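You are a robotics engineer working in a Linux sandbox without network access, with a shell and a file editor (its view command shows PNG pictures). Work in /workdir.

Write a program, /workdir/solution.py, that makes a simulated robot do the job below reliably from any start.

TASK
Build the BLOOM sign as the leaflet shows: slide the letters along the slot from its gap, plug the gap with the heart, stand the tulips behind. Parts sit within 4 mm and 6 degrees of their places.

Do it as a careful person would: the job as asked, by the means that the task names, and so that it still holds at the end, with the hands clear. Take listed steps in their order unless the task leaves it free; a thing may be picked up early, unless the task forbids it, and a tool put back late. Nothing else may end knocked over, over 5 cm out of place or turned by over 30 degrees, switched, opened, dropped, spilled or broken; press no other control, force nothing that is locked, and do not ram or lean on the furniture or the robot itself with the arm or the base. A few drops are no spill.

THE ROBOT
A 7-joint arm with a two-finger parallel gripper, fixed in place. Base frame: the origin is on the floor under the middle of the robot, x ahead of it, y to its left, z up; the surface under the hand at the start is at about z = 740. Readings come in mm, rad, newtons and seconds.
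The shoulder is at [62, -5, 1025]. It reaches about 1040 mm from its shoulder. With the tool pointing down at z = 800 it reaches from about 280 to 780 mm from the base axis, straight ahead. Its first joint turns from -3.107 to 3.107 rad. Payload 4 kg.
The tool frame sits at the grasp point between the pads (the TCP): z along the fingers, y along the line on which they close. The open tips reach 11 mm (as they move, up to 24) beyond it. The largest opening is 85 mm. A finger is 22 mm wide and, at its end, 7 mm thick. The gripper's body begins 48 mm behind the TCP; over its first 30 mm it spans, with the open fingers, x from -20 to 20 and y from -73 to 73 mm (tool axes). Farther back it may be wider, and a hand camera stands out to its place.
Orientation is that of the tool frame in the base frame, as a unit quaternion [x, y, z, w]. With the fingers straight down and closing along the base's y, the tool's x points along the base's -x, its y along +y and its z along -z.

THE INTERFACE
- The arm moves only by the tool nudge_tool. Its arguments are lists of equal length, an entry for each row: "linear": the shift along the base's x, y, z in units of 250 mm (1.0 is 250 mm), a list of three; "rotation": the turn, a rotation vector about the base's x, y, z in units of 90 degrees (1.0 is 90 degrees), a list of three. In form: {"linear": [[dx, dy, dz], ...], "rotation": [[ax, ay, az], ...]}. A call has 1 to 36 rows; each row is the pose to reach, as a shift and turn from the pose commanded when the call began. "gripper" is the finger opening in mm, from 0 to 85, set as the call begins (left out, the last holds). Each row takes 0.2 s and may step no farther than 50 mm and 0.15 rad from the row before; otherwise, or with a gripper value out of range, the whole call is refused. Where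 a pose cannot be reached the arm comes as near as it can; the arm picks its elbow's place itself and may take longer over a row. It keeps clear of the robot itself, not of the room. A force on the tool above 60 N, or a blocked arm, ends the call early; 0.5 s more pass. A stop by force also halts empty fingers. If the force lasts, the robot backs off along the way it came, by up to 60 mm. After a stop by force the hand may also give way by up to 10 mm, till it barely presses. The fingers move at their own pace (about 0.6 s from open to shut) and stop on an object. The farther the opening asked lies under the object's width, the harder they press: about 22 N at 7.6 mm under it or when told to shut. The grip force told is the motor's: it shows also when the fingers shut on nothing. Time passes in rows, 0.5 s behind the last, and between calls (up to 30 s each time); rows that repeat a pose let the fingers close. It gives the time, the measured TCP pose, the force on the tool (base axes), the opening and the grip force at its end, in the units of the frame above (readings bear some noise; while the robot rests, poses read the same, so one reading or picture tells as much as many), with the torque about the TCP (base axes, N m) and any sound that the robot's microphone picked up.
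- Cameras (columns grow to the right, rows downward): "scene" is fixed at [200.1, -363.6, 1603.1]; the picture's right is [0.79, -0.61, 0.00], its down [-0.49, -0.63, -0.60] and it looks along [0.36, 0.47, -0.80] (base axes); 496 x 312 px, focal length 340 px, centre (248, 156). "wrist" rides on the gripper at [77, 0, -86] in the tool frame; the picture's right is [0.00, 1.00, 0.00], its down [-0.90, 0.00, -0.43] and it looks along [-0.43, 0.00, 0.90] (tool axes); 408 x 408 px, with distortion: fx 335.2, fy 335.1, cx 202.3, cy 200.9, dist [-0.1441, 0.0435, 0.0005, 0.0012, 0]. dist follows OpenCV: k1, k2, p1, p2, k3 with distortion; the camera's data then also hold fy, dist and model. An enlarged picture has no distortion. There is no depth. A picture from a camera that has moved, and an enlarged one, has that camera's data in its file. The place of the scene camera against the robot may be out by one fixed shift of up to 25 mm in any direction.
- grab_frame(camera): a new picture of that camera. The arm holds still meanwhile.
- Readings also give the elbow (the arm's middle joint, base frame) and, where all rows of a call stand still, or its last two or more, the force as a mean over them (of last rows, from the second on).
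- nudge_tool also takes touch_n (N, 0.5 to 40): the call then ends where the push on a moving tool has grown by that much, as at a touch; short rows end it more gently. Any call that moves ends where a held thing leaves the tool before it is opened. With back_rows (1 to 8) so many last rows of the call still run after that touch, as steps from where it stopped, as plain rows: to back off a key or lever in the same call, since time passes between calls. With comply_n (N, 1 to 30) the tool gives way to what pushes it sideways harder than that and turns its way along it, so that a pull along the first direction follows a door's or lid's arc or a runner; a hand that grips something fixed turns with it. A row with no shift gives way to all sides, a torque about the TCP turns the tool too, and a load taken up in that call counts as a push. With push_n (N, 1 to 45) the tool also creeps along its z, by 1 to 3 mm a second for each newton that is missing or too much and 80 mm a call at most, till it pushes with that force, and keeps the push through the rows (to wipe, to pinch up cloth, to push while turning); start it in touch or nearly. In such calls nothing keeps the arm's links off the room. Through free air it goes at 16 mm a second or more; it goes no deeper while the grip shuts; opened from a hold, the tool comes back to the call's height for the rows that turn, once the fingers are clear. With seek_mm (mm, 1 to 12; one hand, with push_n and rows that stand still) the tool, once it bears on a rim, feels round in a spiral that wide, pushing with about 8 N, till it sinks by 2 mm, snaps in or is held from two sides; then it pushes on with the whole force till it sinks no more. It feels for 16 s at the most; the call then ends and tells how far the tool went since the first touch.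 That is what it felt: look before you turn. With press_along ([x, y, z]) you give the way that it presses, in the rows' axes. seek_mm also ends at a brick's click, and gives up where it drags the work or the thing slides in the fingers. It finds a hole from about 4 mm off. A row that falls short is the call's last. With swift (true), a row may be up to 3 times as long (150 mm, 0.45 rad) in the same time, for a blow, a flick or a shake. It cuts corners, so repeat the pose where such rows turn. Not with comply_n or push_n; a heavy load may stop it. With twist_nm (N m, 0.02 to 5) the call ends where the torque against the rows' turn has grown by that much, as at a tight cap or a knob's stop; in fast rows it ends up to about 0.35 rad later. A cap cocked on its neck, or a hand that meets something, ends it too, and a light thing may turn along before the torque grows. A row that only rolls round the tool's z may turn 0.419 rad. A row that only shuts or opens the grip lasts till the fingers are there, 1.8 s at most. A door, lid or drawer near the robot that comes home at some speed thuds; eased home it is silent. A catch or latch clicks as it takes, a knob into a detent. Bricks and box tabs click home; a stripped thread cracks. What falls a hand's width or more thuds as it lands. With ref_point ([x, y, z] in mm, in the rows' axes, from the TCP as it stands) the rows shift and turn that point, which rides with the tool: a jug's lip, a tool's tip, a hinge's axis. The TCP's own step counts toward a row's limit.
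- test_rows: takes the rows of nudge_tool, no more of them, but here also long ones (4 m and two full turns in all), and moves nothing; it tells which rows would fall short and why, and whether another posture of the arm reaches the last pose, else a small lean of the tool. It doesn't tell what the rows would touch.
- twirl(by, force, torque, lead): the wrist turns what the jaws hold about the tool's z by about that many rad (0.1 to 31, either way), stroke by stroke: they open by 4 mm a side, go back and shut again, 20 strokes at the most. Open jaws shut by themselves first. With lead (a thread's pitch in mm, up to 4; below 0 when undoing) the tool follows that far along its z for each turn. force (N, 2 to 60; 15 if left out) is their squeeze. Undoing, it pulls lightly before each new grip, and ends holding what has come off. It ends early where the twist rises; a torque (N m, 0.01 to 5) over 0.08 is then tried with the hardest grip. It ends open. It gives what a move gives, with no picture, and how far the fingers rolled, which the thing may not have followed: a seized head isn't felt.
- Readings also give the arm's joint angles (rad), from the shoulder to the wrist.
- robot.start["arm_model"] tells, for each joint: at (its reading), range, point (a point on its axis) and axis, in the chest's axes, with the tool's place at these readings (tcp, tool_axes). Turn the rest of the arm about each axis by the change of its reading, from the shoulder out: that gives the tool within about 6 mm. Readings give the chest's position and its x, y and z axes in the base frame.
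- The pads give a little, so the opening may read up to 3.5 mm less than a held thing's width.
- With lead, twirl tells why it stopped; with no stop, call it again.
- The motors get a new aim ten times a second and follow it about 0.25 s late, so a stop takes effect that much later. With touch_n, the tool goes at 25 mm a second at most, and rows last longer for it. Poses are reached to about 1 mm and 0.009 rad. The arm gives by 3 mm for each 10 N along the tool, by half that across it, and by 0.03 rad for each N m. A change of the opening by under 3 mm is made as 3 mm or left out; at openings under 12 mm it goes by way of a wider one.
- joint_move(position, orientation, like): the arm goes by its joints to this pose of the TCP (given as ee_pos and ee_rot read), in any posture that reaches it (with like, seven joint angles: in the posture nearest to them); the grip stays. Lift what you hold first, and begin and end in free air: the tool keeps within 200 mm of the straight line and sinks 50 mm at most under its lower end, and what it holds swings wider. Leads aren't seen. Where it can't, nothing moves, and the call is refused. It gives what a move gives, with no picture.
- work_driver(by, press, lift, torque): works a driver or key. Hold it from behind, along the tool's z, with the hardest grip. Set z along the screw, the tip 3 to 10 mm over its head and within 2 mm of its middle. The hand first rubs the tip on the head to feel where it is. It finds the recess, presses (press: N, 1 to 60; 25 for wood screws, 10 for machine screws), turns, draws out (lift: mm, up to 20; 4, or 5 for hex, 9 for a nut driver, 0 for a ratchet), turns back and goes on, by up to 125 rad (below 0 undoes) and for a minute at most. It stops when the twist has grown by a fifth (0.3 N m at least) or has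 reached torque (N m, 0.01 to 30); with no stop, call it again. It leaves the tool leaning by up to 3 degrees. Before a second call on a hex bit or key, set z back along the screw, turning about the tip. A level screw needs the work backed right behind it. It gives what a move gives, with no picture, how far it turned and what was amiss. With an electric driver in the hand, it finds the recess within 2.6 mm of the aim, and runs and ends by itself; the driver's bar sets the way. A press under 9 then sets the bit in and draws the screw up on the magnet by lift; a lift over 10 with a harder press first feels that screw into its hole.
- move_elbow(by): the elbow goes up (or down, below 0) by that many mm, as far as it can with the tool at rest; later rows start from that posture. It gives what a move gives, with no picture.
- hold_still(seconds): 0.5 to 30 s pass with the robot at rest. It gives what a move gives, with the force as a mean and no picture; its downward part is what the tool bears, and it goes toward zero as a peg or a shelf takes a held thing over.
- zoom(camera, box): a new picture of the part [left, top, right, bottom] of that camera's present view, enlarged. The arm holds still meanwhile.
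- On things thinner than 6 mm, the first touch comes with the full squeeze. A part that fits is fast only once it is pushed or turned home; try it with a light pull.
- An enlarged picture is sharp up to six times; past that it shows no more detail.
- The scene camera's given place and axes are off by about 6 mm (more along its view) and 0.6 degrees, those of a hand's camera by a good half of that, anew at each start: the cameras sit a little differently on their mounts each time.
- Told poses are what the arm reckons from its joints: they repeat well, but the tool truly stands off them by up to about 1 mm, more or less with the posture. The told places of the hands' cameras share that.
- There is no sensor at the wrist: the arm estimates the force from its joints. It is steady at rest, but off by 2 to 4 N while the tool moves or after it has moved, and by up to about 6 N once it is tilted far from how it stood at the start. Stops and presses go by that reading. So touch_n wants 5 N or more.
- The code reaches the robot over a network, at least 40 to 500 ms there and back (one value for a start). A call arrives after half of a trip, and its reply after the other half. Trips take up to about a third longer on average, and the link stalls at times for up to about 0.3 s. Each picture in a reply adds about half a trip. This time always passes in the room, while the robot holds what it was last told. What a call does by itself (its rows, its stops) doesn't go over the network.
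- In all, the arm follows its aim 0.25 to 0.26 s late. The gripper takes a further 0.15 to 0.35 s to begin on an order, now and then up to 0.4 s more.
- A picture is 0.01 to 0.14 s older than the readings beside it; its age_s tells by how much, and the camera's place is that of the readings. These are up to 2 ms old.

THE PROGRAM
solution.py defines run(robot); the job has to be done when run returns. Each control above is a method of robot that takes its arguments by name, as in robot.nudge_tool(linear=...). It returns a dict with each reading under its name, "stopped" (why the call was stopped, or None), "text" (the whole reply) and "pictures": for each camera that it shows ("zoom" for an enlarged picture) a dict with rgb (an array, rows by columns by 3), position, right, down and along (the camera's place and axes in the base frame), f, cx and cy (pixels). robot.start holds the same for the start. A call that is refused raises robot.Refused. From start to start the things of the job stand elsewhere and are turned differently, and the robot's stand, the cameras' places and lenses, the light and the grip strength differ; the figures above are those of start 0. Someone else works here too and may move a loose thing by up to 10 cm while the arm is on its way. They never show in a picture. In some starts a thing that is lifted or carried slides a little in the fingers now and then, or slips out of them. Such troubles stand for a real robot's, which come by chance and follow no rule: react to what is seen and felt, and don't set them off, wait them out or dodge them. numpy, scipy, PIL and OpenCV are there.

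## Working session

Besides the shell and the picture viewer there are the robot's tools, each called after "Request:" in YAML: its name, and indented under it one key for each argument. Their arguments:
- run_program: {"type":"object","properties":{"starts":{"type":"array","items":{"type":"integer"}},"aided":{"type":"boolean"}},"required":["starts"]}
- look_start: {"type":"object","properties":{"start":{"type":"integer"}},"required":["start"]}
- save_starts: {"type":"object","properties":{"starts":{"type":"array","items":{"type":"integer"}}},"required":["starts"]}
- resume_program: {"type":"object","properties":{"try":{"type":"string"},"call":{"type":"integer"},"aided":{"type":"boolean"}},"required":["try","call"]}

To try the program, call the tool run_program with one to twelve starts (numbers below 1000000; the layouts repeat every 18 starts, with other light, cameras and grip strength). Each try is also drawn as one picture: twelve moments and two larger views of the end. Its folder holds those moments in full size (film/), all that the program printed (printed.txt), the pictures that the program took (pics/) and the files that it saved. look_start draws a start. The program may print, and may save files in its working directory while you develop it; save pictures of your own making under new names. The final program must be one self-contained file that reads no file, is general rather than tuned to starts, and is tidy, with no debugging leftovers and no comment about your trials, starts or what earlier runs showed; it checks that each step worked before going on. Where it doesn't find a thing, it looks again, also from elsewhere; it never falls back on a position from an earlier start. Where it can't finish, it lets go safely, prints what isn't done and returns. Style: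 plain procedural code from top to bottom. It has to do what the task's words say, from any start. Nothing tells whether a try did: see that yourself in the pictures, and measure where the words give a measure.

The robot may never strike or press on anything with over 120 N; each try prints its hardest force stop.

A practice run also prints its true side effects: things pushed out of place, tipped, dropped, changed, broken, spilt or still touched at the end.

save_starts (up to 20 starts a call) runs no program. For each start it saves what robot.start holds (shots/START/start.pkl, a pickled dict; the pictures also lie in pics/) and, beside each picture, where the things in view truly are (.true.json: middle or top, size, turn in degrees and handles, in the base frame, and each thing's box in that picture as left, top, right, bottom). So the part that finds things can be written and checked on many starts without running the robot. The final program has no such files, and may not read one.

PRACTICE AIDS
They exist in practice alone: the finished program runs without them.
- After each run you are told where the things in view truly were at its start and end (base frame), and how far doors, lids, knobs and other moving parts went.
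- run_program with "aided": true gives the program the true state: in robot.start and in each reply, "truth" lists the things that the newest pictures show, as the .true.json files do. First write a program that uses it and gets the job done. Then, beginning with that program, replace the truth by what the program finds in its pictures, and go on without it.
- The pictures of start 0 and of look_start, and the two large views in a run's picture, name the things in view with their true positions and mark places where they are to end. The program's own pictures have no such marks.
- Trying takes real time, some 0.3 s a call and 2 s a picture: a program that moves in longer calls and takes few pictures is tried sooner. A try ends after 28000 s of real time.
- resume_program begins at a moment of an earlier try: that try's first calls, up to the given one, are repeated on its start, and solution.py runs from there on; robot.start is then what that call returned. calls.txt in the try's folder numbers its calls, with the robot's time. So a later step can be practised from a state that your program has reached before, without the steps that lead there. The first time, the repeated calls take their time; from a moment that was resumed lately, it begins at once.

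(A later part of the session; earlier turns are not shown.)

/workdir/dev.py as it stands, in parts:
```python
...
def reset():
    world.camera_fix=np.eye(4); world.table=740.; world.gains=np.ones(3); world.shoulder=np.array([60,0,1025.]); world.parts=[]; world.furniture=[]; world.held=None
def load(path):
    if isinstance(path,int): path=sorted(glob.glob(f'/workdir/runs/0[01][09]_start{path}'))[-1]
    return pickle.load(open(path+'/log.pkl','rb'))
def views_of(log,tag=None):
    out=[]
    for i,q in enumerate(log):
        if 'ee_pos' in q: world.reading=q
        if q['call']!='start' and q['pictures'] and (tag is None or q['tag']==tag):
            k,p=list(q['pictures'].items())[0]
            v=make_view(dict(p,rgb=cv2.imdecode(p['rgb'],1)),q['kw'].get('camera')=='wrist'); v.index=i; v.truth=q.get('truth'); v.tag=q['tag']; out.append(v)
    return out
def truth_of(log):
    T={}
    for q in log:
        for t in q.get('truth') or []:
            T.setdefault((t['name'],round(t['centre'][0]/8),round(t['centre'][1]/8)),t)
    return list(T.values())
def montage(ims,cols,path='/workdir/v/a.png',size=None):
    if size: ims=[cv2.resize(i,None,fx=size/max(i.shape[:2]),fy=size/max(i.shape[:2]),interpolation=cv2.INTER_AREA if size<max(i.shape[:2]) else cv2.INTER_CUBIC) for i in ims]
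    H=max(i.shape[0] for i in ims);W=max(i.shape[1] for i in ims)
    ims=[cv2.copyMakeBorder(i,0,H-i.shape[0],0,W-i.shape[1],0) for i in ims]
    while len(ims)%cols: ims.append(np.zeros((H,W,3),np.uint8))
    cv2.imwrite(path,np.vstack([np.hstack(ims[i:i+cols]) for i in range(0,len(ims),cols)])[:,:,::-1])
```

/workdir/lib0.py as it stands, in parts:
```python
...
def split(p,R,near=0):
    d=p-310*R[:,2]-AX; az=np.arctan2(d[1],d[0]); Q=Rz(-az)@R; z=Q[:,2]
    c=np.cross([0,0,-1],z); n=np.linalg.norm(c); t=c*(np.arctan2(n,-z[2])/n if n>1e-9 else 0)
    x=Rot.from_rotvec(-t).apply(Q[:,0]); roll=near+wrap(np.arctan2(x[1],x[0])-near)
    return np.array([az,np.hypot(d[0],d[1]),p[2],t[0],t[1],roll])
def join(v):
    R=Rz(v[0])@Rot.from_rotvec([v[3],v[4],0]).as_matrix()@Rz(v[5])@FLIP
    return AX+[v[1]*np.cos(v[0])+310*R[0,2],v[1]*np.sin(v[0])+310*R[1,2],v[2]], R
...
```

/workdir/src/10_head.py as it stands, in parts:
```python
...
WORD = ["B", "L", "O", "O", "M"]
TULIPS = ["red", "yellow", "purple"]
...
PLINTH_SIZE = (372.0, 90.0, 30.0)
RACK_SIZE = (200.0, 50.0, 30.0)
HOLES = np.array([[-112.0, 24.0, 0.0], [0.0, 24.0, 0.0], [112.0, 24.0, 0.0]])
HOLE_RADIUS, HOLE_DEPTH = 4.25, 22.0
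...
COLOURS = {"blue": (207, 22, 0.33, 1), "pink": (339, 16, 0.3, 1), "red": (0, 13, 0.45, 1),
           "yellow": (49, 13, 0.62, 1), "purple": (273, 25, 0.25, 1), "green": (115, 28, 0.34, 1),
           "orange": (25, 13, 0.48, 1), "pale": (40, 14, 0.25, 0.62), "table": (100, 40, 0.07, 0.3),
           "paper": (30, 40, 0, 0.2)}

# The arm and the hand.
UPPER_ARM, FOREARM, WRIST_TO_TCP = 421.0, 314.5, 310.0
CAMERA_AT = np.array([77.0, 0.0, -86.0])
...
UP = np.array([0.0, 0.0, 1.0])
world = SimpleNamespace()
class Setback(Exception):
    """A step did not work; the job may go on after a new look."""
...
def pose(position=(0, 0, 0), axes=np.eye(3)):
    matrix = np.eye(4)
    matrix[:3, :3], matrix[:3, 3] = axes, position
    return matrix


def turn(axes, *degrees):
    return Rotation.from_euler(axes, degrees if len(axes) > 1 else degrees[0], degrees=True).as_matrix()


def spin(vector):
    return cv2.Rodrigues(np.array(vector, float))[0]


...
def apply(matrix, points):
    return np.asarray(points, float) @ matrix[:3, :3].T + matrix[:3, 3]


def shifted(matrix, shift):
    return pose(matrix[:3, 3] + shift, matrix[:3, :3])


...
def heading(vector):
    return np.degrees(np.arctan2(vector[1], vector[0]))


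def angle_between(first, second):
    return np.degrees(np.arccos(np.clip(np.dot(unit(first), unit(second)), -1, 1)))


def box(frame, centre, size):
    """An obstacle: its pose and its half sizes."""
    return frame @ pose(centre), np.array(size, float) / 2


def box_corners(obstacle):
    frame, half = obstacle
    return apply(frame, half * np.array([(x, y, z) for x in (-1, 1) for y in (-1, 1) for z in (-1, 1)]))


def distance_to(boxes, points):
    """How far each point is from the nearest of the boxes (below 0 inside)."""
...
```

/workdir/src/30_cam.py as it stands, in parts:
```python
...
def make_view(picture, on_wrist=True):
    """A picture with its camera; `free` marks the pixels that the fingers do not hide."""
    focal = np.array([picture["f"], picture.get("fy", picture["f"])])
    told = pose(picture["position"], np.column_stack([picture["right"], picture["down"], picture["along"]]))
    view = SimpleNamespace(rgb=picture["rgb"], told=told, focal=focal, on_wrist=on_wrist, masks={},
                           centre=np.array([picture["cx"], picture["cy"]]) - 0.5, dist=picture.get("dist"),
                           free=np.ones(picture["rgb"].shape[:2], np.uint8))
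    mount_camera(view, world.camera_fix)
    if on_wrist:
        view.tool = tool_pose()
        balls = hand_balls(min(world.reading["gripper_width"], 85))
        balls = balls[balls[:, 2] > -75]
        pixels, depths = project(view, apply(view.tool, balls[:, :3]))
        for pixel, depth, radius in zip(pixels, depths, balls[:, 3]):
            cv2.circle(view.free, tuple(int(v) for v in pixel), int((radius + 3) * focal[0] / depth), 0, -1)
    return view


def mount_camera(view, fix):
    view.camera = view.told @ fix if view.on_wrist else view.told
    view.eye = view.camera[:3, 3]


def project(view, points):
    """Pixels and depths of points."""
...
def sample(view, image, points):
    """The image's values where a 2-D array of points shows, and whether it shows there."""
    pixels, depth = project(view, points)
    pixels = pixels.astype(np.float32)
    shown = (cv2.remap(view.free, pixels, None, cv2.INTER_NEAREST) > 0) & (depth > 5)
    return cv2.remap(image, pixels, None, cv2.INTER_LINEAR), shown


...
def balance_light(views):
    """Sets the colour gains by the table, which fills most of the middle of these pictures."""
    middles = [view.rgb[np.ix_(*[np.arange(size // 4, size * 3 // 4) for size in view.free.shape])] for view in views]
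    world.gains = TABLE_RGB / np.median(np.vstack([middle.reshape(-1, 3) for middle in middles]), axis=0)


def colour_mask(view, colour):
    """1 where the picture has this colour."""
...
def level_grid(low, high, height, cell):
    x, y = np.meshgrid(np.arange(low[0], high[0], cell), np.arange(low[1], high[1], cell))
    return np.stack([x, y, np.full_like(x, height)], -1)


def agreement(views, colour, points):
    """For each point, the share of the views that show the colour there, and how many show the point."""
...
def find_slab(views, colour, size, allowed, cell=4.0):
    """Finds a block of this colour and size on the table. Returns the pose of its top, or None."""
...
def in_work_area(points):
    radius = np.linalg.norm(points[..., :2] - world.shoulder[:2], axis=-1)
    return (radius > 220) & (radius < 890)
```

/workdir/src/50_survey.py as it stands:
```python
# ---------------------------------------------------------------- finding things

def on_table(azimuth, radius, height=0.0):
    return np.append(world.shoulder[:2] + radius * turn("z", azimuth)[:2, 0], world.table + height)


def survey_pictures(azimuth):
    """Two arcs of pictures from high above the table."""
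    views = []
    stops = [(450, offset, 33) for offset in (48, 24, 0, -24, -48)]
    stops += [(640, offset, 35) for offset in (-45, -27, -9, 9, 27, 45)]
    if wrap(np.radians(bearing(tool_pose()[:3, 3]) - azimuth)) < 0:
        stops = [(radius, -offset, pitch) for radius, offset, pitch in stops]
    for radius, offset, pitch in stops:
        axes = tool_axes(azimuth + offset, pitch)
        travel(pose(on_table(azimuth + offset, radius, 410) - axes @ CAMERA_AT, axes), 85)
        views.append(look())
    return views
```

View /workdir/v/a.png

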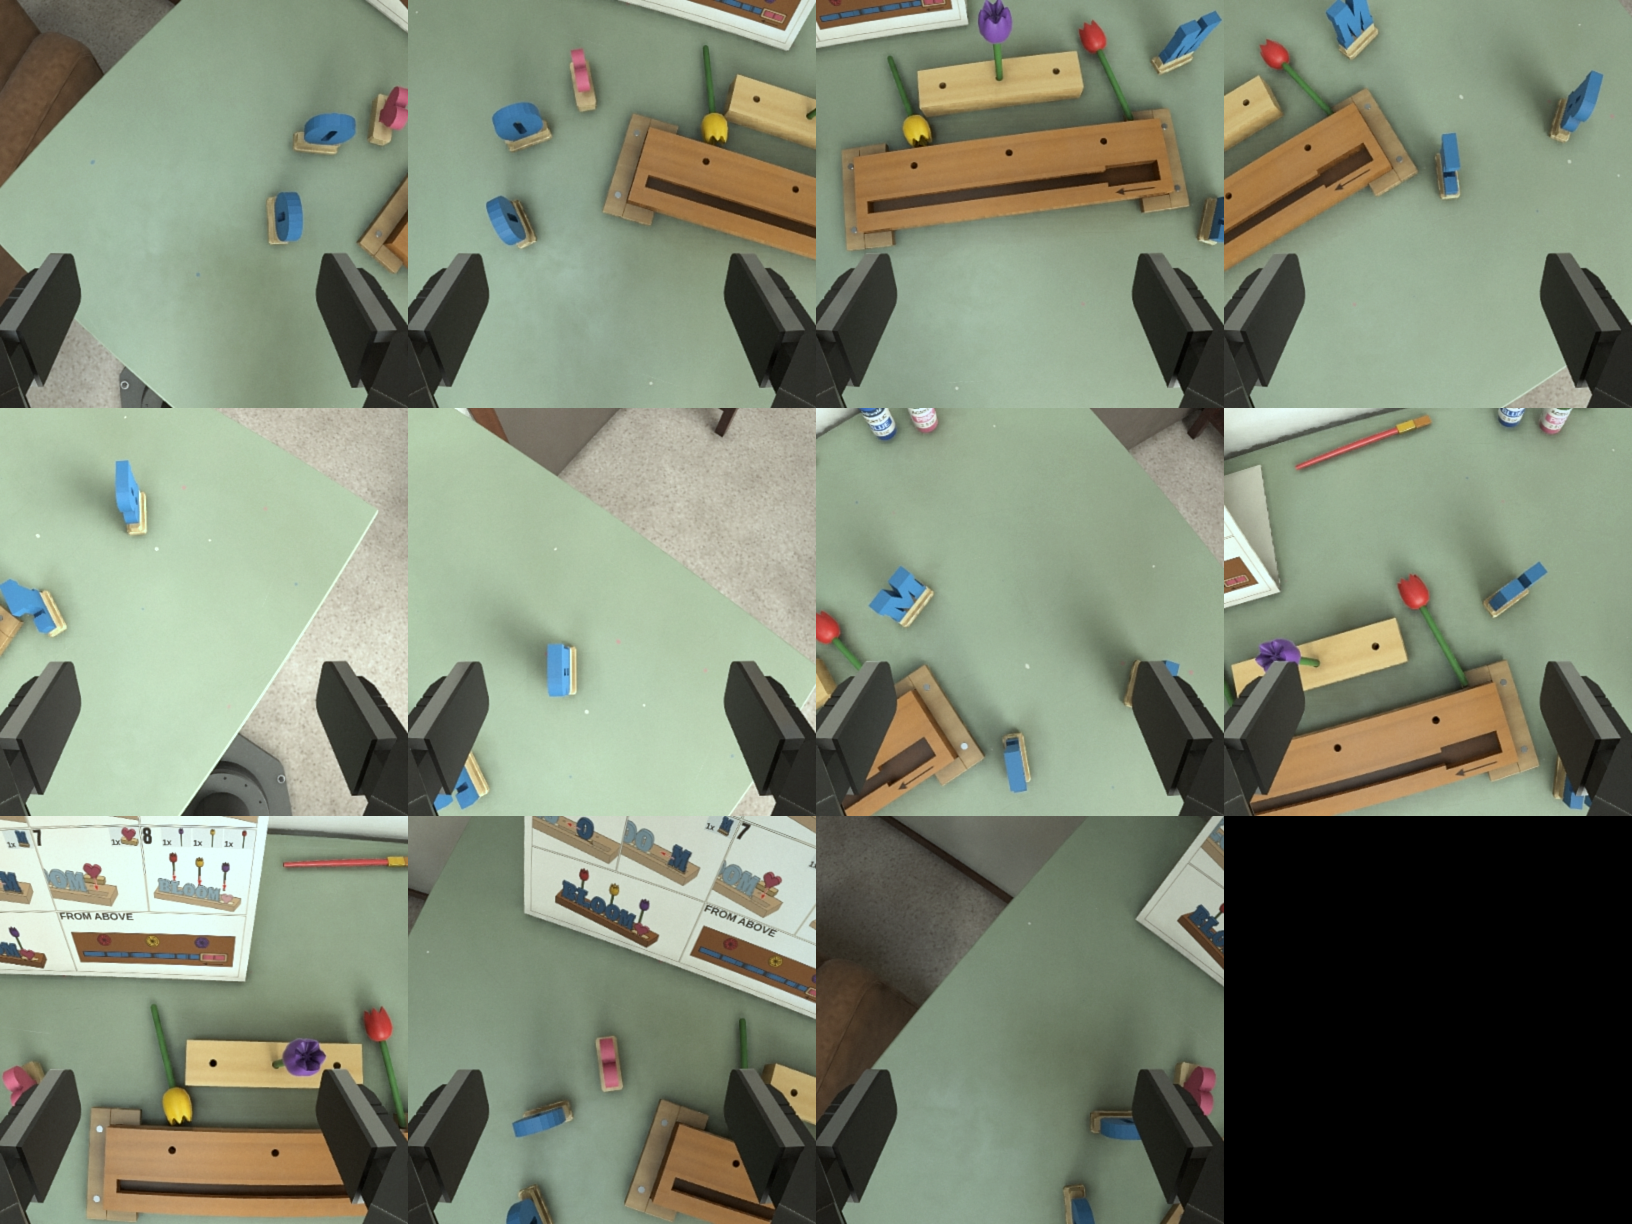

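```bash
cd /workdir && cat > src/15_shapes.py <<'E'
# ---------------------------------------------------------------- the things' shapes

def mirrored(half):
    return half + [(-x, z) for x, z in half[::-1] if x]


def oval(quarter, middle):
    half = [(x, middle - z) for x, z in quarter[::-1]] + [(x, middle + z) for x, z in quarter[1:]]
    return mirrored(half)


# Outlines (x, z) from the middle of the foot's underside, each followed by its holes.
OUTLINES = {
    "B": [[(-26, 20), (-26, 33.6), (-22.7, 33.6), (-22.7, 70.4), (-26, 70.4), (-26, 84), (12, 83.8), (17.7, 81.2),
           (22.1, 77), (24.8, 70), (23.9, 61.2), (20.8, 56.4), (13.1, 52.1), (18.9, 50.3), (23.4, 46.4),
           (26, 39), (25.1, 30.1), (22.1, 25.3), (15.8, 21.5), (8, 20)],
          [(-2.8, 57.1), (2.5, 57.5), (4.9, 61), (4.9, 66.5), (2.5, 70), (-2.8, 70.4)],
          [(-2.8, 33.6), (3, 34), (5.4, 37.5), (5.4, 43.7), (3, 47.2), (-2.8, 47.6)]],
    "L": [[(-26, 20), (-26, 33.5), (-21.9, 33.5), (-21.9, 70.4), (-26, 70.4), (-26, 84), (9.5, 84), (9.5, 70.4),
           (1.7, 70.4), (1.7, 33.5), (9.1, 33.5), (9.1, 41.5), (26, 41.5), (26, 20)]],
    "O": [oval([(26, 0), (25.2, 9), (23, 18.7), (17.8, 26), (9.3, 31), (0, 32)], 51),
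          oval([(4.5, 0), (4, 14), (0, 17.8)], 51)],
    "M": [[(-26, 20), (-26, 33.5), (-23.6, 33.5), (-23.6, 70.4), (-26, 70.4), (-26, 84), (-4.4, 84), (0.4, 58.9),
           (5.1, 84), (26, 84), (26, 70.4), (23.6, 70.4), (23.6, 33.5), (26, 33.5), (26, 20), (8.1, 20),
           (8.1, 33.5), (10.3, 33.5), (10.3, 61), (2.8, 21), (-4.7, 21), (-12.2, 59), (-12.3, 33.5),
           (-10.4, 33.5), (-10.4, 20)]],
    "heart": [mirrored([(0, 18), (8, 18), (8, 25.9), (19.4, 35.3), (24, 41.3), (26, 49), (23.9, 56.2), (18.1, 60.8),
                        (10.6, 61.5), (4, 58.2), (0, 50.9)])]}
THICKNESS = 14.0
TULIP_LENGTH, HEAD_AT, HEAD_RADIUS, STEM_RADIUS = 144.0, 124.0, 16.0, 4.0
HEAD_PROFILE = [(9, 104), (13, 109), (15.5, 116), (16, 124), (14.5, 135), (12, 142)]


def solids(*clouds):
    """A layer of one colour made of convex solids, each given by its points."""
    ends = np.cumsum([len(cloud) for cloud in clouds])
    return SimpleNamespace(points=np.vstack(clouds), faces=[],
                           solids=[np.arange(end - len(cloud), end) for cloud, end in zip(clouds, ends)])


def cut_out(rings):
    """A layer of one colour cut from a board: its two faces and the strips of its edge."""
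    flat = np.vstack(rings)
    count, outer = len(flat), np.arange(len(rings[0]))
    face = np.split(np.arange(count), np.cumsum([len(ring) for ring in rings])[:-1])
    return SimpleNamespace(points=np.vstack([np.insert(flat, 1, y, axis=1) for y in (-THICKNESS / 2, THICKNESS / 2)]),
                           faces=[face, [ring + count for ring in face]],
                           solids=[np.array([i, j, j + count, i + count]) for i, j in zip(outer, np.roll(outer, 1))])


def lathed(profile):
    angles = np.radians(np.arange(0, 360, 22.5))
    return np.array([(radius * np.cos(a), radius * np.sin(a), z) for radius, z in profile for a in angles])


def make_shape(kind, layers, boxes, balls=(), rests=()):
    """`layers` has the main colour first; `rests` are the ways in which the thing can lie on a table."""
    colour = next(iter(layers))
    points = layers[colour].points
    return SimpleNamespace(kind=kind, colour=colour, layers=layers, boxes=boxes, balls=np.array(balls, float),
                           rests=rests, middle=(points.min(0) + points.max(0)) / 2,
                           points=np.vstack([layer.points for layer in layers.values()]))


def block_shape(kind):
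    """A letter or the heart on its foot."""
    if kind == "heart":
        colour, length, top, slope, foot = "pink", 62, 61.5, 6.6, [((0, 0, 9), (62, 24, 18))]
    else:
        colour, length, top, slope = "blue", 56, 84, 3.7
        foot = [((0, 0, 3.75), (56, 24, 7.5)), ((0, 0, 14), (56, THICKNESS, 14))]
    layers = {colour: cut_out(OUTLINES[kind]), "pale": solids(*[box_corners(box(np.eye(4), *b)) for b in foot])}
    balls = [(x, 0, z, 12) for x in np.linspace(11 - length / 2, length / 2 - 11, 3)
             for z in np.linspace(12, top - 10, 4)]
    rests = [np.eye(3), turn("x", 90 + slope), turn("x", -90 - slope), turn("y", 90), turn("y", -90), turn("x", 180)]
    shape = make_shape(kind, layers, foot + [((0, 0, top / 2), (52, THICKNESS, top))], balls, rests)
    shape.length, shape.top = length, top
    return shape


def tulip_shape(colour):
    """A tulip, from the tip of its stem up."""
    layers = {colour: solids(lathed(HEAD_PROFILE)), "green": solids(lathed([(3, 0), (4, 1.5), (4, 104)]))}
    boxes = [((0, 0, 52), (7.5, 7.5, 104)), ((0, 0, HEAD_AT), (29, 29, 40))]
    balls = [(0, 0, z, STEM_RADIUS) for z in range(4, 104, 8)] + [(0, 0, z, 15.5) for z in (119, 129)]
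    return make_shape("tulip", layers, boxes, balls, [turn("y", 84.3)])


def furniture_shape(colour, centre, size):
    return make_shape("furniture", {colour: solids(box_corners(box(np.eye(4), centre, size)))}, [(centre, size)])


SHAPES = {kind: block_shape(kind) for kind in OUTLINES} | {colour: tulip_shape(colour) for colour in TULIPS}
RACK = furniture_shape("pale", (0, 0, -RACK_SIZE[2] / 2), RACK_SIZE)
LEAFLET = furniture_shape("paper", (0, 2, 148.5), (420, 4, 297))
LEAFLET_LEAN = 26.0


E
cat > src/40_fit.py <<'E'
# ---------------------------------------------------------------- fitting shapes to pictures

def silhouette(view, layer, frame):
    """The window of the picture that a layer covers and its mask there, or None."""
    pixels, depth = project(view, apply(frame, layer.points))
    low = np.maximum(pixels.min(0), 0).astype(int)
    high = np.minimum(pixels.max(0) + 2, view.free.shape[::-1]).astype(int)
    if depth.min() < 20 or (high <= low).any():
        return None
    canvas = np.zeros((high - low)[::-1], np.uint8)
    pixels = ((pixels - low) * 16).astype(np.int32)
    for solid in layer.solids:
        cv2.fillConvexPoly(canvas, cv2.convexHull(pixels[solid]), 1, shift=4)
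    for face in layer.faces:
        cv2.fillPoly(canvas, [pixels[ring] for ring in face], 1, shift=4)
    return np.s_[low[1]:high[1], low[0]:high[0]], canvas


def evidence(view, colour, main):
    """1 where the picture has the colour, -1 where not, 0 where the main colour or a known thing may hide it."""
    if (colour, main) not in view.masks:
        mask = colour_mask(view, colour)
        votes = (2 * mask - 1) * view.free * (1 - view.taken * mask)
        if colour != main:
            votes *= 1 - colour_mask(view, main) * (1 - mask)
        view.masks[colour, main] = cv2.GaussianBlur(votes, None, 1.0)
    return view.masks[colour, main]


def take(views, shape, frame):
    """Marks a thing's pixels as explained, so that no other thing is fitted to them."""
    for view in views:
        drawn = silhouette(view, shape.layers[shape.colour], frame)
        if drawn:
            canvas = np.zeros_like(view.taken)
            canvas[drawn[0]] = drawn[1]
            view.taken |= cv2.dilate(canvas, np.ones((3, 3)))
            view.masks = {key: mask for key, mask in view.masks.items() if key in COLOURS}


def support(views, shape, frame, colour):
    """The evidence under one layer's silhouettes and their visible area, both in square mm."""
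    total = area = 0.0
    middle = apply(frame, shape.middle)
    for view in views:
        drawn = silhouette(view, shape.layers[colour], frame)
        if drawn:
            window, canvas = drawn
            scale = (view.range or np.linalg.norm(middle - view.eye)) ** 2 / view.focal[0] ** 2
            total += scale * float((evidence(view, colour, shape.colour)[window] * canvas).sum())
            area += scale * np.count_nonzero(view.free[window] & canvas)
    return total, area


def score(views, shape, frame):
    return sum(support(views, shape, frame, colour)[0] * (0.5 if colour == "pale" else 1) for colour in shape.layers)


def quality(views, shape, frame, colour=None):
    """From -1 to 1: how well the pictures bear out the thing at this pose."""
    total, area = support(views, shape, frame, colour or shape.colour)
    return total / max(area, 300)


def showing(views, point):
    """The views that have the point well inside, each told how far away it is."""
    chosen = []
    for view in views:
        pixel, view.range = project(view, point)
        if view.range > 30 and (pixel > -10).all() and (pixel < np.array(view.free.shape[::-1]) + 10).all():
            chosen.append(view)
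    return chosen


# Ways to move a pose, each as a shift and a turn in the base frame.
SLIDING = np.eye(6)[[0, 1, 5]]
FREELY = np.eye(6)


def refine(views, shape, frame, ways, step=4.0, precision=0.1):
    """Moves a pose in the given ways to where its silhouettes fit best. Returns the score and the pose."""
    pivot = apply(frame, shape.middle)
    lever = np.linalg.norm(shape.points - shape.middle, axis=1).max() * 0.6

    def moved(amounts):
        motion = amounts @ ways
        return pose(pivot + motion[:3], spin(motion[3:] / lever)) @ pose(-pivot) @ frame

    simplex = step * (np.eye(len(ways) + 1, len(ways), -1) - 1 / (len(ways) + 1))
    result = minimize(lambda amounts: -score(views, shape, moved(amounts)), simplex[0], method="Nelder-Mead",
                      options={"initial_simplex": simplex, "xatol": precision, "fatol": 1e9, "maxfev": 70 * len(ways)})
    return -result.fun, moved(result.x)


def find_hole(view, centre):
    """The pixel of the middle of a round hole near this point of the plinth's top, or None."""
    brightness = view.rgb[..., 0].astype(np.float32)
    grid = level_grid(centre - 16, centre + 16, centre[2], 0.5)
    patch, shown = sample(view, brightness, grid)
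    radius = np.hypot(*np.meshgrid(*[np.arange(-6.5, 7, 0.5)] * 2))
    match = cv2.matchTemplate(patch, (radius > HOLE_RADIUS).astype(np.float32), cv2.TM_CCOEFF_NORMED)
    row, column = np.array(np.unravel_index(match.argmax(), match.shape)) + 13
    if match.max() < 0.6 or not shown[row - 12:row + 13, column - 12:column + 13].all():
        return None
    angles, radii = np.radians(np.arange(0, 360, 7.5)), np.arange(2.0, 6.6, 0.1)
    spokes = np.column_stack([np.cos(angles), np.sin(angles), 0 * angles])
    rise = np.maximum(np.diff(sample(view, brightness, grid[row, column] + spokes[:, None] * radii[:, None])[0]), 0)
    edges = (rise ** 3 @ (radii[1:] - 0.05)) / ((rise ** 3).sum(1) + 1e-9)
    circle = least_squares(lambda c: spokes[:, :2] @ c[:2] + c[2] - edges, [0, 0, HOLE_RADIUS],
                           loss="cauchy", f_scale=0.15)
    if np.mean(np.abs(circle.fun) < 0.35) < 0.65 or abs(circle.x[2] - HOLE_RADIUS) > 0.5:
        return None
    return project(view, grid[row, column] + np.append(circle.x[:2], 0))[0]


def sighted_holes(views):
    found = [(view, hole, find_hole(view, apply(world.plinth, hole))) for view in views for hole in HOLES]
    return [sighting for sighting in found if sighting[2] is not None]


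def hole_errors(sightings, plinth):
    """By how many mm the holes of a plinth at this pose miss the sightings."""
    errors = []
    for view, hole, seen in sightings:
        pixel, depth = project(view, apply(plinth, hole))
        errors.extend((pixel - seen) * depth / view.focal)
    return np.array(errors)


def moved_plinth(x, y, along_ends, z=0.0):
    return world.plinth @ pose((x, y, z), spin(UP * along_ends / HOLES[-1, 0]))


def calibrate(views):
    """Works out the wrist camera's true mounting and the plinth's pose from the plinth's holes."""
    sightings = sighted_holes(views)
    if len(sightings) < 10:
        raise Setback("the plinth's holes are not seen")

    def errors(values):
        world.camera_fix = pose(values[4:7], spin(values[7:] / 300))
        for view in views:
            mount_camera(view, world.camera_fix)
        return np.r_[hole_errors(sightings, moved_plinth(*values[:4])), 0.05 * values[4:]]

    result = least_squares(errors, np.zeros(10), loss="soft_l1", f_scale=0.3)
    if np.median(np.abs(errors(result.x))) > 0.6:
        raise Setback("the pictures of the plinth do not agree")
    world.plinth = moved_plinth(*result.x[:4])
    world.table = world.plinth[2, 3] - PLINTH_SIZE[2]


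def update_plinth(views):
    """Follows the plinth within the play of its cleats. Returns how many holes were seen."""
    sightings = sighted_holes(views)
    if sightings:
        result = least_squares(lambda values: np.r_[hole_errors(sightings, moved_plinth(*values)),
                                                    values * (0.05, 0.05, 0.4)], np.zeros(3))
        if np.abs(result.x).max() < 5:
            world.plinth = moved_plinth(*result.x)
    return len(sightings)


E
python - <<'E'
s=open('/workdir/src/30_cam.py').read()
s=s.replace('''free=np.ones(picture["rgb"].shape[:2], np.uint8))
''','''free=np.ones(picture["rgb"].shape[:2], np.uint8), range=None)
    view.taken = np.zeros_like(view.free)
''')
open('/workdir/src/30_cam.py','w').write(s)
E
cat > t6.py <<'E'
from dev import *
for s in range(18):
    reset(); log=load(s); V=views_of(log); S=[v for v in V if v.tag=='survey']; balance_light(S); t=time.time()
    T=[x for x in truth_of(log) if 'plinth' in x['name']][0]
    world.plinth=find_slab(S,'orange',PLINTH_SIZE,in_work_area)
    n0=len(sighted_holes(V)); calibrate(V); calibrate(V)
    H=sighted_holes(V); e=hole_errors(H,world.plinth)
    print(s,n0,len(H),world.plinth[:3,3]-T['centre']-[0,0,15],round(heading(world.plinth[:3,0])-T['yaw'],2),'fix',world.camera_fix[:3,3],Rotation.from_matrix(world.camera_fix[:3,:3]).as_rotvec(degrees=True),'rms',e.std().round(2),abs(e).max().round(2),round(time.time()-t,1))
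    pickle.dump((world.plinth,world.camera_fix,world.table,world.gains),open(f'v/cal{s}.pkl','wb'))
E
python t6.py
```

```text
0 36 36 [0.93 0.15 0.2 ] 0.01 fix [0.52 1.03 1.84] [ 0.06  0.09 -0.19] rms 0.14 0.4 4.2
1 25 28 [ 1.45  0.18 -0.36] -0.11 fix [1.81 3.09 0.02] [-0.02 -0.07  0.17] rms 0.13 0.33 4.3
2 30 31 [-1.   -0.08  0.11] -0.01 fix [-1.84  2.72 -0.8 ] [ 0.14  0.01 -0.24] rms 0.12 0.28 4.1
3 19 21 [-0.21 -0.5  -0.4 ] -0.04 fix [ 0.89  2.25 -1.62] [0.23 0.12 0.22] rms 0.1 0.21 3.8
4 35 34 [ 0.88  0.59 -0.33] -0.0 fix [ 0.32 -2.26  4.63] [ 0.05  0.04 -0.22] rms 0.13 0.27 3.9
5 35 35 [ 0.34 -0.82 -0.29] -0.02 fix [-1.9   0.3  -0.67] [ 0.24 -0.04  0.16] rms 0.16 0.64 4.1Traceback (most recent call last):
  File "/workdir/t6.py", line 6, in <module>
    n0=len(sighted_holes(V)); calibrate(V); calibrate(V)
                              ~~~~~~~~~^^^
  File "<string>", line 660, in calibrate
dev.Setback: the plinth's holes are not seen
```

```bash
cd /workdir && cat > t7.py <<'E'
from dev import *
ims=[]
for s in (6,3,1,0):
    reset(); log=load(s); V=views_of(log); S=[v for v in V if v.tag=='survey']; balance_light(S); t=time.time()
    world.plinth=find_slab(S,'orange',PLINTH_SIZE,in_work_area)
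    for v in V[11:]:
        c=apply(world.plinth,HOLES[2 if v.index<V[15].index else 1]); g=level_grid(c-16,c+16,c[2],0.2)
        im=sample(v,v.rgb,g)[0].copy(); ok=find_hole(v,c) is not None
        cv2.putText(im,str(ok),(3,14),0,0.5,(0,0,255),1); ims.append(im)
montage(ims,10)
E
python t7.py
```

```text
(no output)
```

View /workdir/v/a.png

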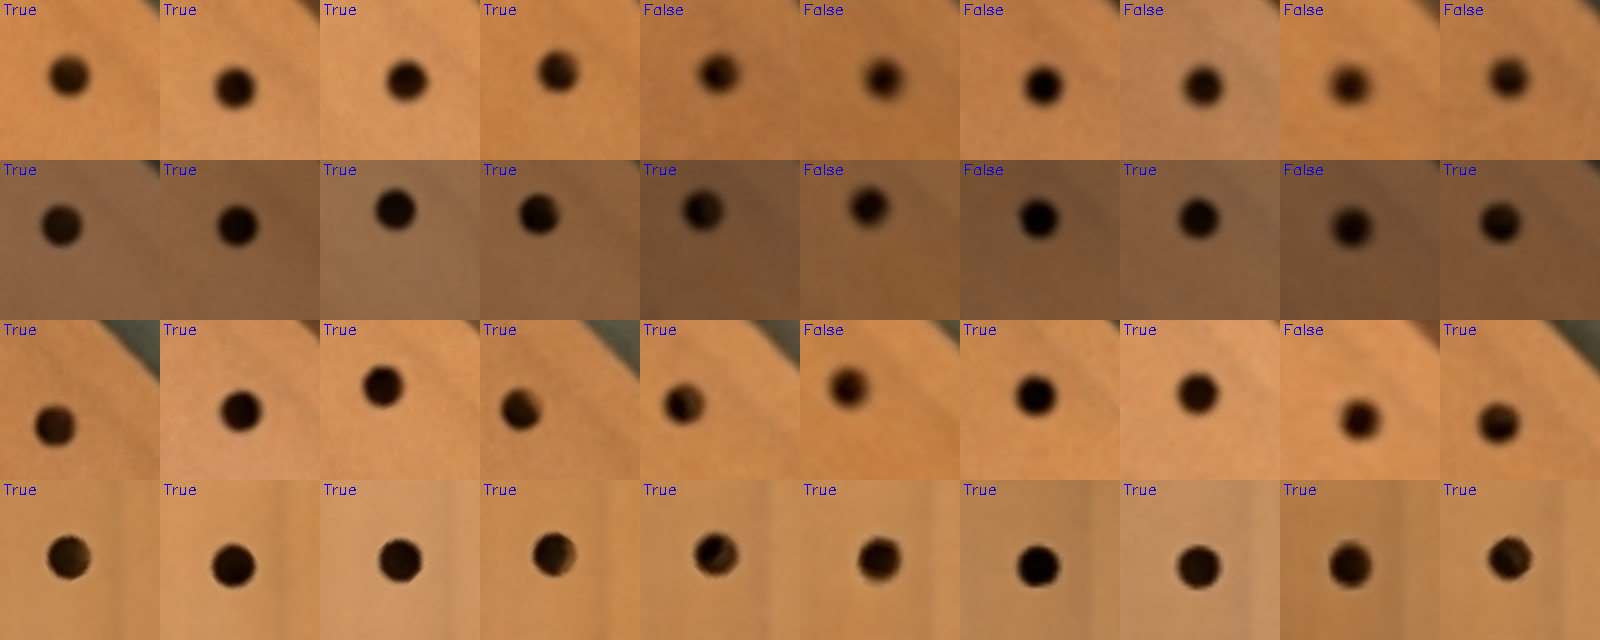

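```bash
cd /workdir && python - <<'E'
s=open('/workdir/src/40_fit.py').read()
s=s.replace("brightness = view.rgb[..., 0].astype(np.float32)","brightness = (view.rgb[..., 0].astype(np.float32) / 255) ** 2")
s=s.replace("np.arange(2.0, 6.6, 0.1)","np.arange(1.5, 7.1, 0.1)")
s=s.replace("abs(circle.x[2] - HOLE_RADIUS) > 0.5","abs(circle.x[2] - HOLE_RADIUS) > 0.7")
s=s.replace("+ 1e-9)\n    circle","+ 1e-20)\n    circle")
open('/workdir/src/40_fit.py','w').write(s)
E
python t6.py
```

```text
0 36 36 [0.9  0.14 0.26] 0.01 fix [0.51 1.15 1.77] [ 0.08  0.09 -0.19] rms 0.13 0.43 3.1
1 37 37 [ 1.39  0.21 -0.07] -0.07 fix [ 1.69  3.36 -0.23] [ 0.   -0.05  0.15] rms 0.14 0.53 3.0
2 35 35 [-1.04 -0.07  0.05] -0.02 fix [-1.93  2.67 -0.82] [ 0.12  0.03 -0.24] rms 0.13 0.36 3.1
3 36 36 [-0.26 -0.5  -0.53] -0.04 fix [ 0.94  1.99 -1.62] [0.18 0.11 0.22] rms 0.12 0.35 3.0
4 36 36 [ 0.85  0.6  -0.29] -0.0 fix [ 0.31 -2.14  4.56] [ 0.07  0.04 -0.22] rms 0.13 0.29 2.9
5 36 36 [ 0.32 -0.81 -0.34] -0.01 fix [-1.86  0.29 -0.69] [ 0.24 -0.05  0.17] rms 0.16 0.55 3.0
6 37 37 [-0.61 -0.97  0.36] 0.05 fix [ 2.73 -0.85  0.54] [-0.06 -0.25  0.02] rms 0.18 0.59 3.4
7 35 35 [ 1.21  0.29 -0.44] 0.02 fix [-1.76  0.79 -5.85] [ 0.08 -0.2  -0.09] rms 0.13 0.37 4.2
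8 35 35 [ 0.48 -0.89 -0.28] -0.06 fix [-0.67 -2.64  4.2 ] [0.15 0.11 0.37] rms 0.13 0.37 3.9
9 35 35 [ 0.34  1.02 -0.38] 0.04 fix [1.88 2.6  5.1 ] [ 0.4  -0.19  0.17] rms 0.14 0.38 3.5
10 35 35 [1.66 1.16 0.48] 0.03 fix [-0.97 -0.72  2.77] [ 0.15 -0.03 -0.25] rms 0.22 0.62 3.6
11 37 37 [-1.05  0.92 -0.32] 0.01 fix [-0.51 -1.16  4.24] [ 0.16 -0.28 -0.12] rms 0.17 0.49 3.3
12 37 37 [-1.27  0.15  1.13] 0.04 fix [ 0.14  2.68 -3.47] [ 0.11 -0.22  0.16] rms 0.28 0.76 4.3
13 36 36 [-1.46 -0.34 -0.04] -0.02 fix [ 1.82 -1.15 -4.38] [ 0.21  0.06 -0.29] rms 0.14 0.4 4.3
14 37 37 [-0.93  0.36 -0.06] 0.01 fix [-1.9  -1.95 -0.82] [-0.05 -0.22  0.36] rms 0.15 0.45 4.2
15 36 37 [ 0.08 -0.78  0.29] 0.02 fix [-2.79 -0.43 -1.98] [-0.17 -0.26 -0.28] rms 0.13 0.41 3.6
16 34 34 [-0.22 -1.23  0.33] -0.01 fix [0.58 0.93 7.47] [-0.05 -0.13 -0.12] rms 0.12 0.33 2.6
17 35 35 [-0.23 -0.22 -0.41] -0.02 fix [-1.34 -0.76  0.77] [ 0.51 -0.14  0.07] rms 0.18 0.47 2.8
```

```bash
cd /workdir && cat >> src/50_survey.py <<'E'
def fixed_boxes():
    """The plinth and the cleats that hold it."""
    length, width, height = PLINTH_SIZE
    cleats = [box(world.plinth, (x, 0, CLEAT_SIZE[2] / 2 - height), CLEAT_SIZE) for x in (-CLEAT_X, CLEAT_X)]
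    return [box(world.plinth, (0, 0, -height / 2), PLINTH_SIZE)] + cleats


def find_rack(views):
    """The pose of the top of the drying block, or None."""
    plinth = fixed_boxes()
    rack = find_slab(views, "pale", RACK_SIZE, lambda points: in_work_area(points) & (distance_to(plinth, points) > 19))
    return None if rack is None else refine(showing(views, rack[:3, 3]), RACK, rack, SLIDING)[1]


def find_leaflet(views):
    """The pose of the middle of the leaflet's lower edge, or None."""
    for view in views:
        view.range = 400
        paper, table = colour_mask(view, "paper"), colour_mask(view, "table")
        view.masks["paper", "paper"] = cv2.GaussianBlur((paper - 2 * table) * view.free, None, 1.0)
    guesses = [world.plinth @ pose((x, 210, -PLINTH_SIZE[2]), turn("x", -LEAFLET_LEAN)) for x in (-300, 0, 300)]
    fits = [refine(views, LEAFLET, guess, SLIDING, 40, 1) for guess in guesses]
    leaflet = max(fits, key=lambda fit: fit[0])[1]
    return leaflet if quality(views, LEAFLET, leaflet) > 0.25 else None


def find_furniture(views):
    world.furniture = fixed_boxes()
    for shape, frame in ((RACK, find_rack(views)), (LEAFLET, find_leaflet(views))):
        if frame is not None:
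            world.furniture.append(box(frame, *shape.boxes[0]))


def seeds(views, colour, count):
    """Up to so many places where the pictures agree on this colour, the clearest first."""
    layers = [apply(world.plinth, level_grid((-690, -330), (690, 330), height - PLINTH_SIZE[2], 6))
              for height in range(10, 170, 12)]
    points = np.array(layers)
    share, seen = agreement(views, colour, points.reshape(-1, *points.shape[2:]))
    votes = (np.maximum(share - 0.5, 0) * np.sqrt(seen)).reshape(points.shape[:3])
    votes = ndimage.uniform_filter(votes * in_work_area(points) * (distance_to(world.furniture, points) > 4), (3, 5, 5))
    for _ in range(count):
        if votes.max() < 0.03:
            return
        seed = points.reshape(-1, 3)[votes.argmax()]
        votes[np.linalg.norm((points - seed) * (1, 1, 0.5), axis=-1) < 32] = 0
        yield seed


def resting(shape, axes, point, floor):
    """The pose with these axes that has the shape's middle over the point and stands on that height."""
    frame = pose(point - axes @ shape.middle, axes)
    return shifted(frame, UP * (floor - apply(frame, shape.points)[:, 2].min()))


def floor_under(point):
    top = np.append(point[:2], world.table + PLINTH_SIZE[2] - 1)
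    return world.table + PLINTH_SIZE[2] * (distance_to(world.furniture, top) < 0)


def fit_block(views, shape, seed, rests):
    """The best score and pose of a letter or the heart that rests near the seed."""
    frames = [resting(shape, turn("z", yaw) @ rest, seed, floor_under(seed))
              for rest in rests for yaw in range(0, 360, 20)]
    frames.sort(key=lambda frame: -score(views, shape, frame))
    fits = [refine(views, shape, frame, SLIDING, 6, 1) for frame in frames[:2 + len(rests) // 2]]
    best = max(fits, key=lambda fit: fit[0])[1]
    turned = pose(best[:3, 3], best[:3, :3] @ turn("z", 180))
    return max((refine(views, shape, frame, SLIDING, 3, 0.3) for frame in (best, turned)), key=lambda fit: fit[0])


def tulip_ways(frame):
    return np.vstack([FREELY[:3], np.column_stack([np.zeros((2, 3)), frame[:3, :2].T])])


def fit_tulip(views, shape, seed):
    """The best score and pose of a tulip whose head is near the seed."""
    head = SimpleNamespace(**vars(shape) | {"layers": {shape.colour: shape.layers[shape.colour]}})
    seed = apply(refine(views, head, pose(seed - shape.middle), FREELY[:3], 8, 1)[1], shape.middle)
    turns = [turn("ZY", yaw, tilt) for tilt in (2, 8, 20, 35, 50, 65, 76, 84, 92, 100) for yaw in range(0, 360, 6)]
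    frames = [pose(seed - axes @ shape.middle, axes) for axes in turns]
    frames = [frame for frame in frames if frame[2, 3] > world.table - 15]
    best = max(frames, key=lambda frame: support(views, shape, frame, "green")[0])
    return refine(views, shape, best, tulip_ways(best), 3, 0.3)


def fit_thing(views, shapes, seed):
    """For each shape, its best score and pose at the seed."""
    views = showing(views, seed)
    if shapes[0].kind == "tulip":
        return [fit_tulip(views, shape, seed) for shape in shapes]

    def good(fits):
        shape, (_, frame) = max(zip(shapes, fits), key=lambda pair: pair[1][0])
        return quality(views, shape, frame) > GOOD_FIT and quality(views, shape, frame, "pale") > -0.1

    fits = [fit_block(views, shape, seed, shape.rests[:1]) for shape in shapes]
    if not good(fits):
        fits = [max(fit, fit_block(views, shape, seed, shape.rests[1:]), key=lambda fit: fit[0])
                for shape, fit in zip(shapes, fits)]
    if not good(fits):
        fits = [refine(views, shape, fit[1], FREELY, 8, 0.5) for shape, fit in zip(shapes, fits)]
    return fits


def find_parts(views, parts):
    """Gives each of these parts its pose, or None if it is not seen."""
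    for colour in dict.fromkeys(part.shape.colour for part in parts):
        wanted = [part for part in parts if part.shape.colour == colour]
        shapes = list({part.shape.kind: part.shape for part in wanted}.values())
        finds = []
        for seed in seeds(views, colour, 2 * len(wanted) + 2):
            fits = fit_thing(views, shapes, seed)
            shape, (_, frame) = max(zip(shapes, fits), key=lambda pair: pair[1][0])
            if quality(showing(views, seed), shape, frame) > POOR_FIT:
                take(views, shape, frame)
                finds.append({shape.kind: fit for shape, fit in zip(shapes, fits)})
            if len(finds) == len(wanted):
                break
        for part in wanted:
            part.pose = None
        if finds:
            scores = np.array([[fits[part.shape.kind][0] for fits in finds] for part in wanted])
            for row, column in zip(*linear_sum_assignment(-scores)):
                wanted[row].pose = finds[column][wanted[row].shape.kind][1]


E
python - <<'E'
s=open('/workdir/src/10_head.py').read()
s=s.replace('''RACK_SIZE =''','''CLEAT_SIZE, CLEAT_X = (60.0, 131.0, 12.0), 176.5
RACK_SIZE =''')
s=s.replace('''
# The arm and the hand''','''GOOD_FIT, POOR_FIT = 0.7, 0.4

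# The arm and the hand''')
open('/workdir/src/10_head.py','w').write(s)
E
cat >> dev.py <<'E'
NAMES={'B':'sign letter b','L':'sign letter l','O':'sign letter o','M':'sign letter m','heart':'heart block','red':'red wooden tulip','yellow':'yellow wooden tulip','purple':'purple wooden tulip'}
def new_parts(): return [SimpleNamespace(name=n,shape=SHAPES[n],pose=None) for n in WORD+['heart']+TULIPS]
def prep(s):
    reset(); log=load(s); world.plinth,world.camera_fix,world.table,world.gains=pickle.load(open(f'/workdir/v/cal{s}.pkl','rb'))
    return log
def compare(p,T):
    if p.pose is None: return 'NONE'
    h={'heart':30.75,'O':41.5}.get(p.name,72 if p.shape.kind=='tulip' else 42)
    c=apply(p.pose,[0,0,h]); t=min((t for t in T if t['name']==NAMES[p.name]),key=lambda t:np.linalg.norm(c-t['centre']))
    tilt=angle_between(p.pose[:3,2],UP); m=180 if p.name in('O','heart') else 360
    dy=(heading(p.pose[:3,0])-t['yaw']+m/2)%m-m/2
    return f"{(c-t['centre']).round(1)} tilt {tilt-t['tilt']:.1f}"+('' if p.shape.kind=='tulip' else f' yaw {dy:.1f}')
def overlay(v,things,k=2):
    im=cv2.resize(v.rgb,None,fx=k,fy=k,interpolation=cv2.INTER_CUBIC)
    big=SimpleNamespace(**vars(v)); big.focal=v.focal*k; big.centre=(v.centre+.5)*k-.5; big.free=np.ones(im.shape[:2],'u1')
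    for sh,fr in things:
        if fr is None: continue
        for c,l in sh.layers.items():
            d=silhouette(big,l,fr)
            if d:
                m=np.zeros(im.shape[:2],'u1'); m[d[0]]=d[1]; im[(m-cv2.erode(m,np.ones((3,3))))>0]=(255,255,0) if c==sh.colour else (255,0,255)
    return im
E
cat > t8.py <<'E'
from dev import *
for s in map(int,sys.argv[1:]):
    log=prep(s); V=views_of(log,'survey'); T=truth_of(log); t=time.time()
    find_furniture(V); out=[]
    for (f,h),n in zip(world.furniture[3:],['drying block','sign leaflet']):
        x=[x for x in T if x['name']==n][0]; out.append(f"{n} {(f[:3,3]-x['centre']).round(1)} {heading(f[:3,0])-x['yaw']:.1f}")
    print(s,*out,round(time.time()-t,1)); t=time.time()
    world.parts=new_parts(); find_parts(V,world.parts); V=views_of(log,'survey'); out=[]
    for p in world.parts:
        q=[round(quality(showing(V,apply(p.pose,p.shape.middle)),p.shape,p.pose,c),2) for c in p.shape.layers] if p.pose is not None else 0
        out.append(f'{p.name} {compare(p,T)} {q}')
    print('  '+'\n  '.join(' | '.join(out[i:i+3]) for i in (0,3,6)),round(time.time()-t,1),flush=True)
    pickle.dump((world.furniture,[p.pose for p in world.parts]),open(f'v/parts{s}.pkl','wb'))
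E
python t8.py 9 0 1
```

```text
9 drying block [ 0.6  1.2 -0.4] -0.1 2.7
  B [ 0.7  0.5 -0.4] tilt 0.0 yaw -1.4 [np.float64(0.76), np.float64(-0.05)] | L [0.8 1.4 2. ] tilt 2.5 yaw -1.1 [np.float64(0.69), np.float64(-0.05)] | O [1.2 1.2 0.1] tilt 0.0 yaw 2.2 [np.float64(0.77), np.float64(0.1)]
  O [-1.1  0.7  0.1] tilt 0.0 yaw 0.3 [np.float64(0.75), np.float64(0.08)] | M [ 0.9  1.  -0.4] tilt 0.0 yaw 2.3 [np.float64(0.76), np.float64(-0.07)] | heart [-0.8  0.2 -0.3] tilt 1.2 yaw -0.1 [np.float64(0.56), np.float64(0.13)]
  red [ 1.7  1.  -1. ] tilt 2.2 [np.float64(0.63), np.float64(0.57)] | yellow [-1.8  0.3 -1.2] tilt -0.2 [np.float64(0.61), np.float64(0.5)] | purple [1.4 0.8 0.6] tilt -0.3 [np.float64(0.68), np.float64(-0.16)] 9.6
0 drying block [1.6 0.7 0.3] -0.3 2.4
  B [2.4 0.1 0.3] tilt 1.0 yaw -2.3 [np.float64(0.82), np.float64(-0.27)] | L [0.9 0.3 0.6] tilt 0.3 yaw 2.1 [np.float64(0.76), np.float64(-0.22)] | O [ 0.7 -0.7  0.8] tilt 0.0 yaw 1.8 [np.float64(0.73), np.float64(-0.08)]
  O [1.  0.1 0.8] tilt 0.0 yaw 0.6 [np.float64(0.78), np.float64(0.05)] | M [1.2 0.7 0.9] tilt 2.8 yaw 0.3 [np.float64(0.82), np.float64(-0.1)] | heart [1.  0.2 2.5] tilt 0.6 yaw -2.7 [np.float64(0.53), np.float64(0.22)]
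  red [2.  0.5 1.3] tilt 5.3 [np.float64(0.58), np.float64(0.45)] | yellow [-0.9 -0.2 -0.5] tilt 1.1 [np.float64(0.53), np.float64(0.51)] | purple [ 1.4 -0.4  4.3] tilt -0.8 [np.float64(0.74), np.float64(-0.07)] 10.2
1 drying block [ 1.3  0.7 -0.1] 0.1 2.4
  B [1.6 0.5 0.8] tilt 1.5 yaw 0.2 [np.float64(0.83), np.float64(-0.43)] | L [ 2.  -0.3 -1.1] tilt 2.9 yaw -0.6 [np.float64(0.84), np.float64(-0.32)] | O [ 2.1 -0.   1.4] tilt 3.0 yaw 0.0 [np.float64(0.82), np.float64(-0.25)]
  O [-0.3 -1.5  3.9] tilt 14.2 yaw 1.5 [np.float64(0.76), np.float64(-0.03)] | M [-0.  -0.6  2.2] tilt 3.9 yaw 0.9 [np.float64(0.87), np.float64(-0.35)] | heart [1.3 1.1 0.5] tilt 2.8 yaw 2.0 [np.float64(0.55), np.float64(-0.04)]
  red [ 0.7 -1.2 -1.4] tilt -0.8 [np.float64(0.67), np.float64(-0.13)] | yellow NONE 0 | purple [-0.1 -0.  -0. ] tilt 0.5 [np.float64(0.59), np.float64(0.48)] 22.5
```

```bash
cd /workdir && cat > t9.py <<'E'
from dev import *
C={"table":(90,110,90),"paper":(255,255,255),"orange":(160,80,0),"pale":(230,200,140),"blue":(0,80,255),"pink":(255,100,200),"red":(255,0,0),"yellow":(255,255,0),"purple":(130,0,255),"green":(0,255,0)}
def lab(v):
    im=np.zeros_like(v.rgb)
    for c,x in C.items(): im[colour_mask(v,c)>0]=x
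    return im
if __name__=='__main__':
  ims=[]
  for a in sys.argv[1:]:
    s,k=map(int,a.split(':')); v=views_of(prep(s))[k]; ims+=[v.rgb,lab(v)]
  montage(ims,4)
E
python t9.py 1:2 1:8 3:2 0:8 5:2 13:8
```

```text
(no output)
```

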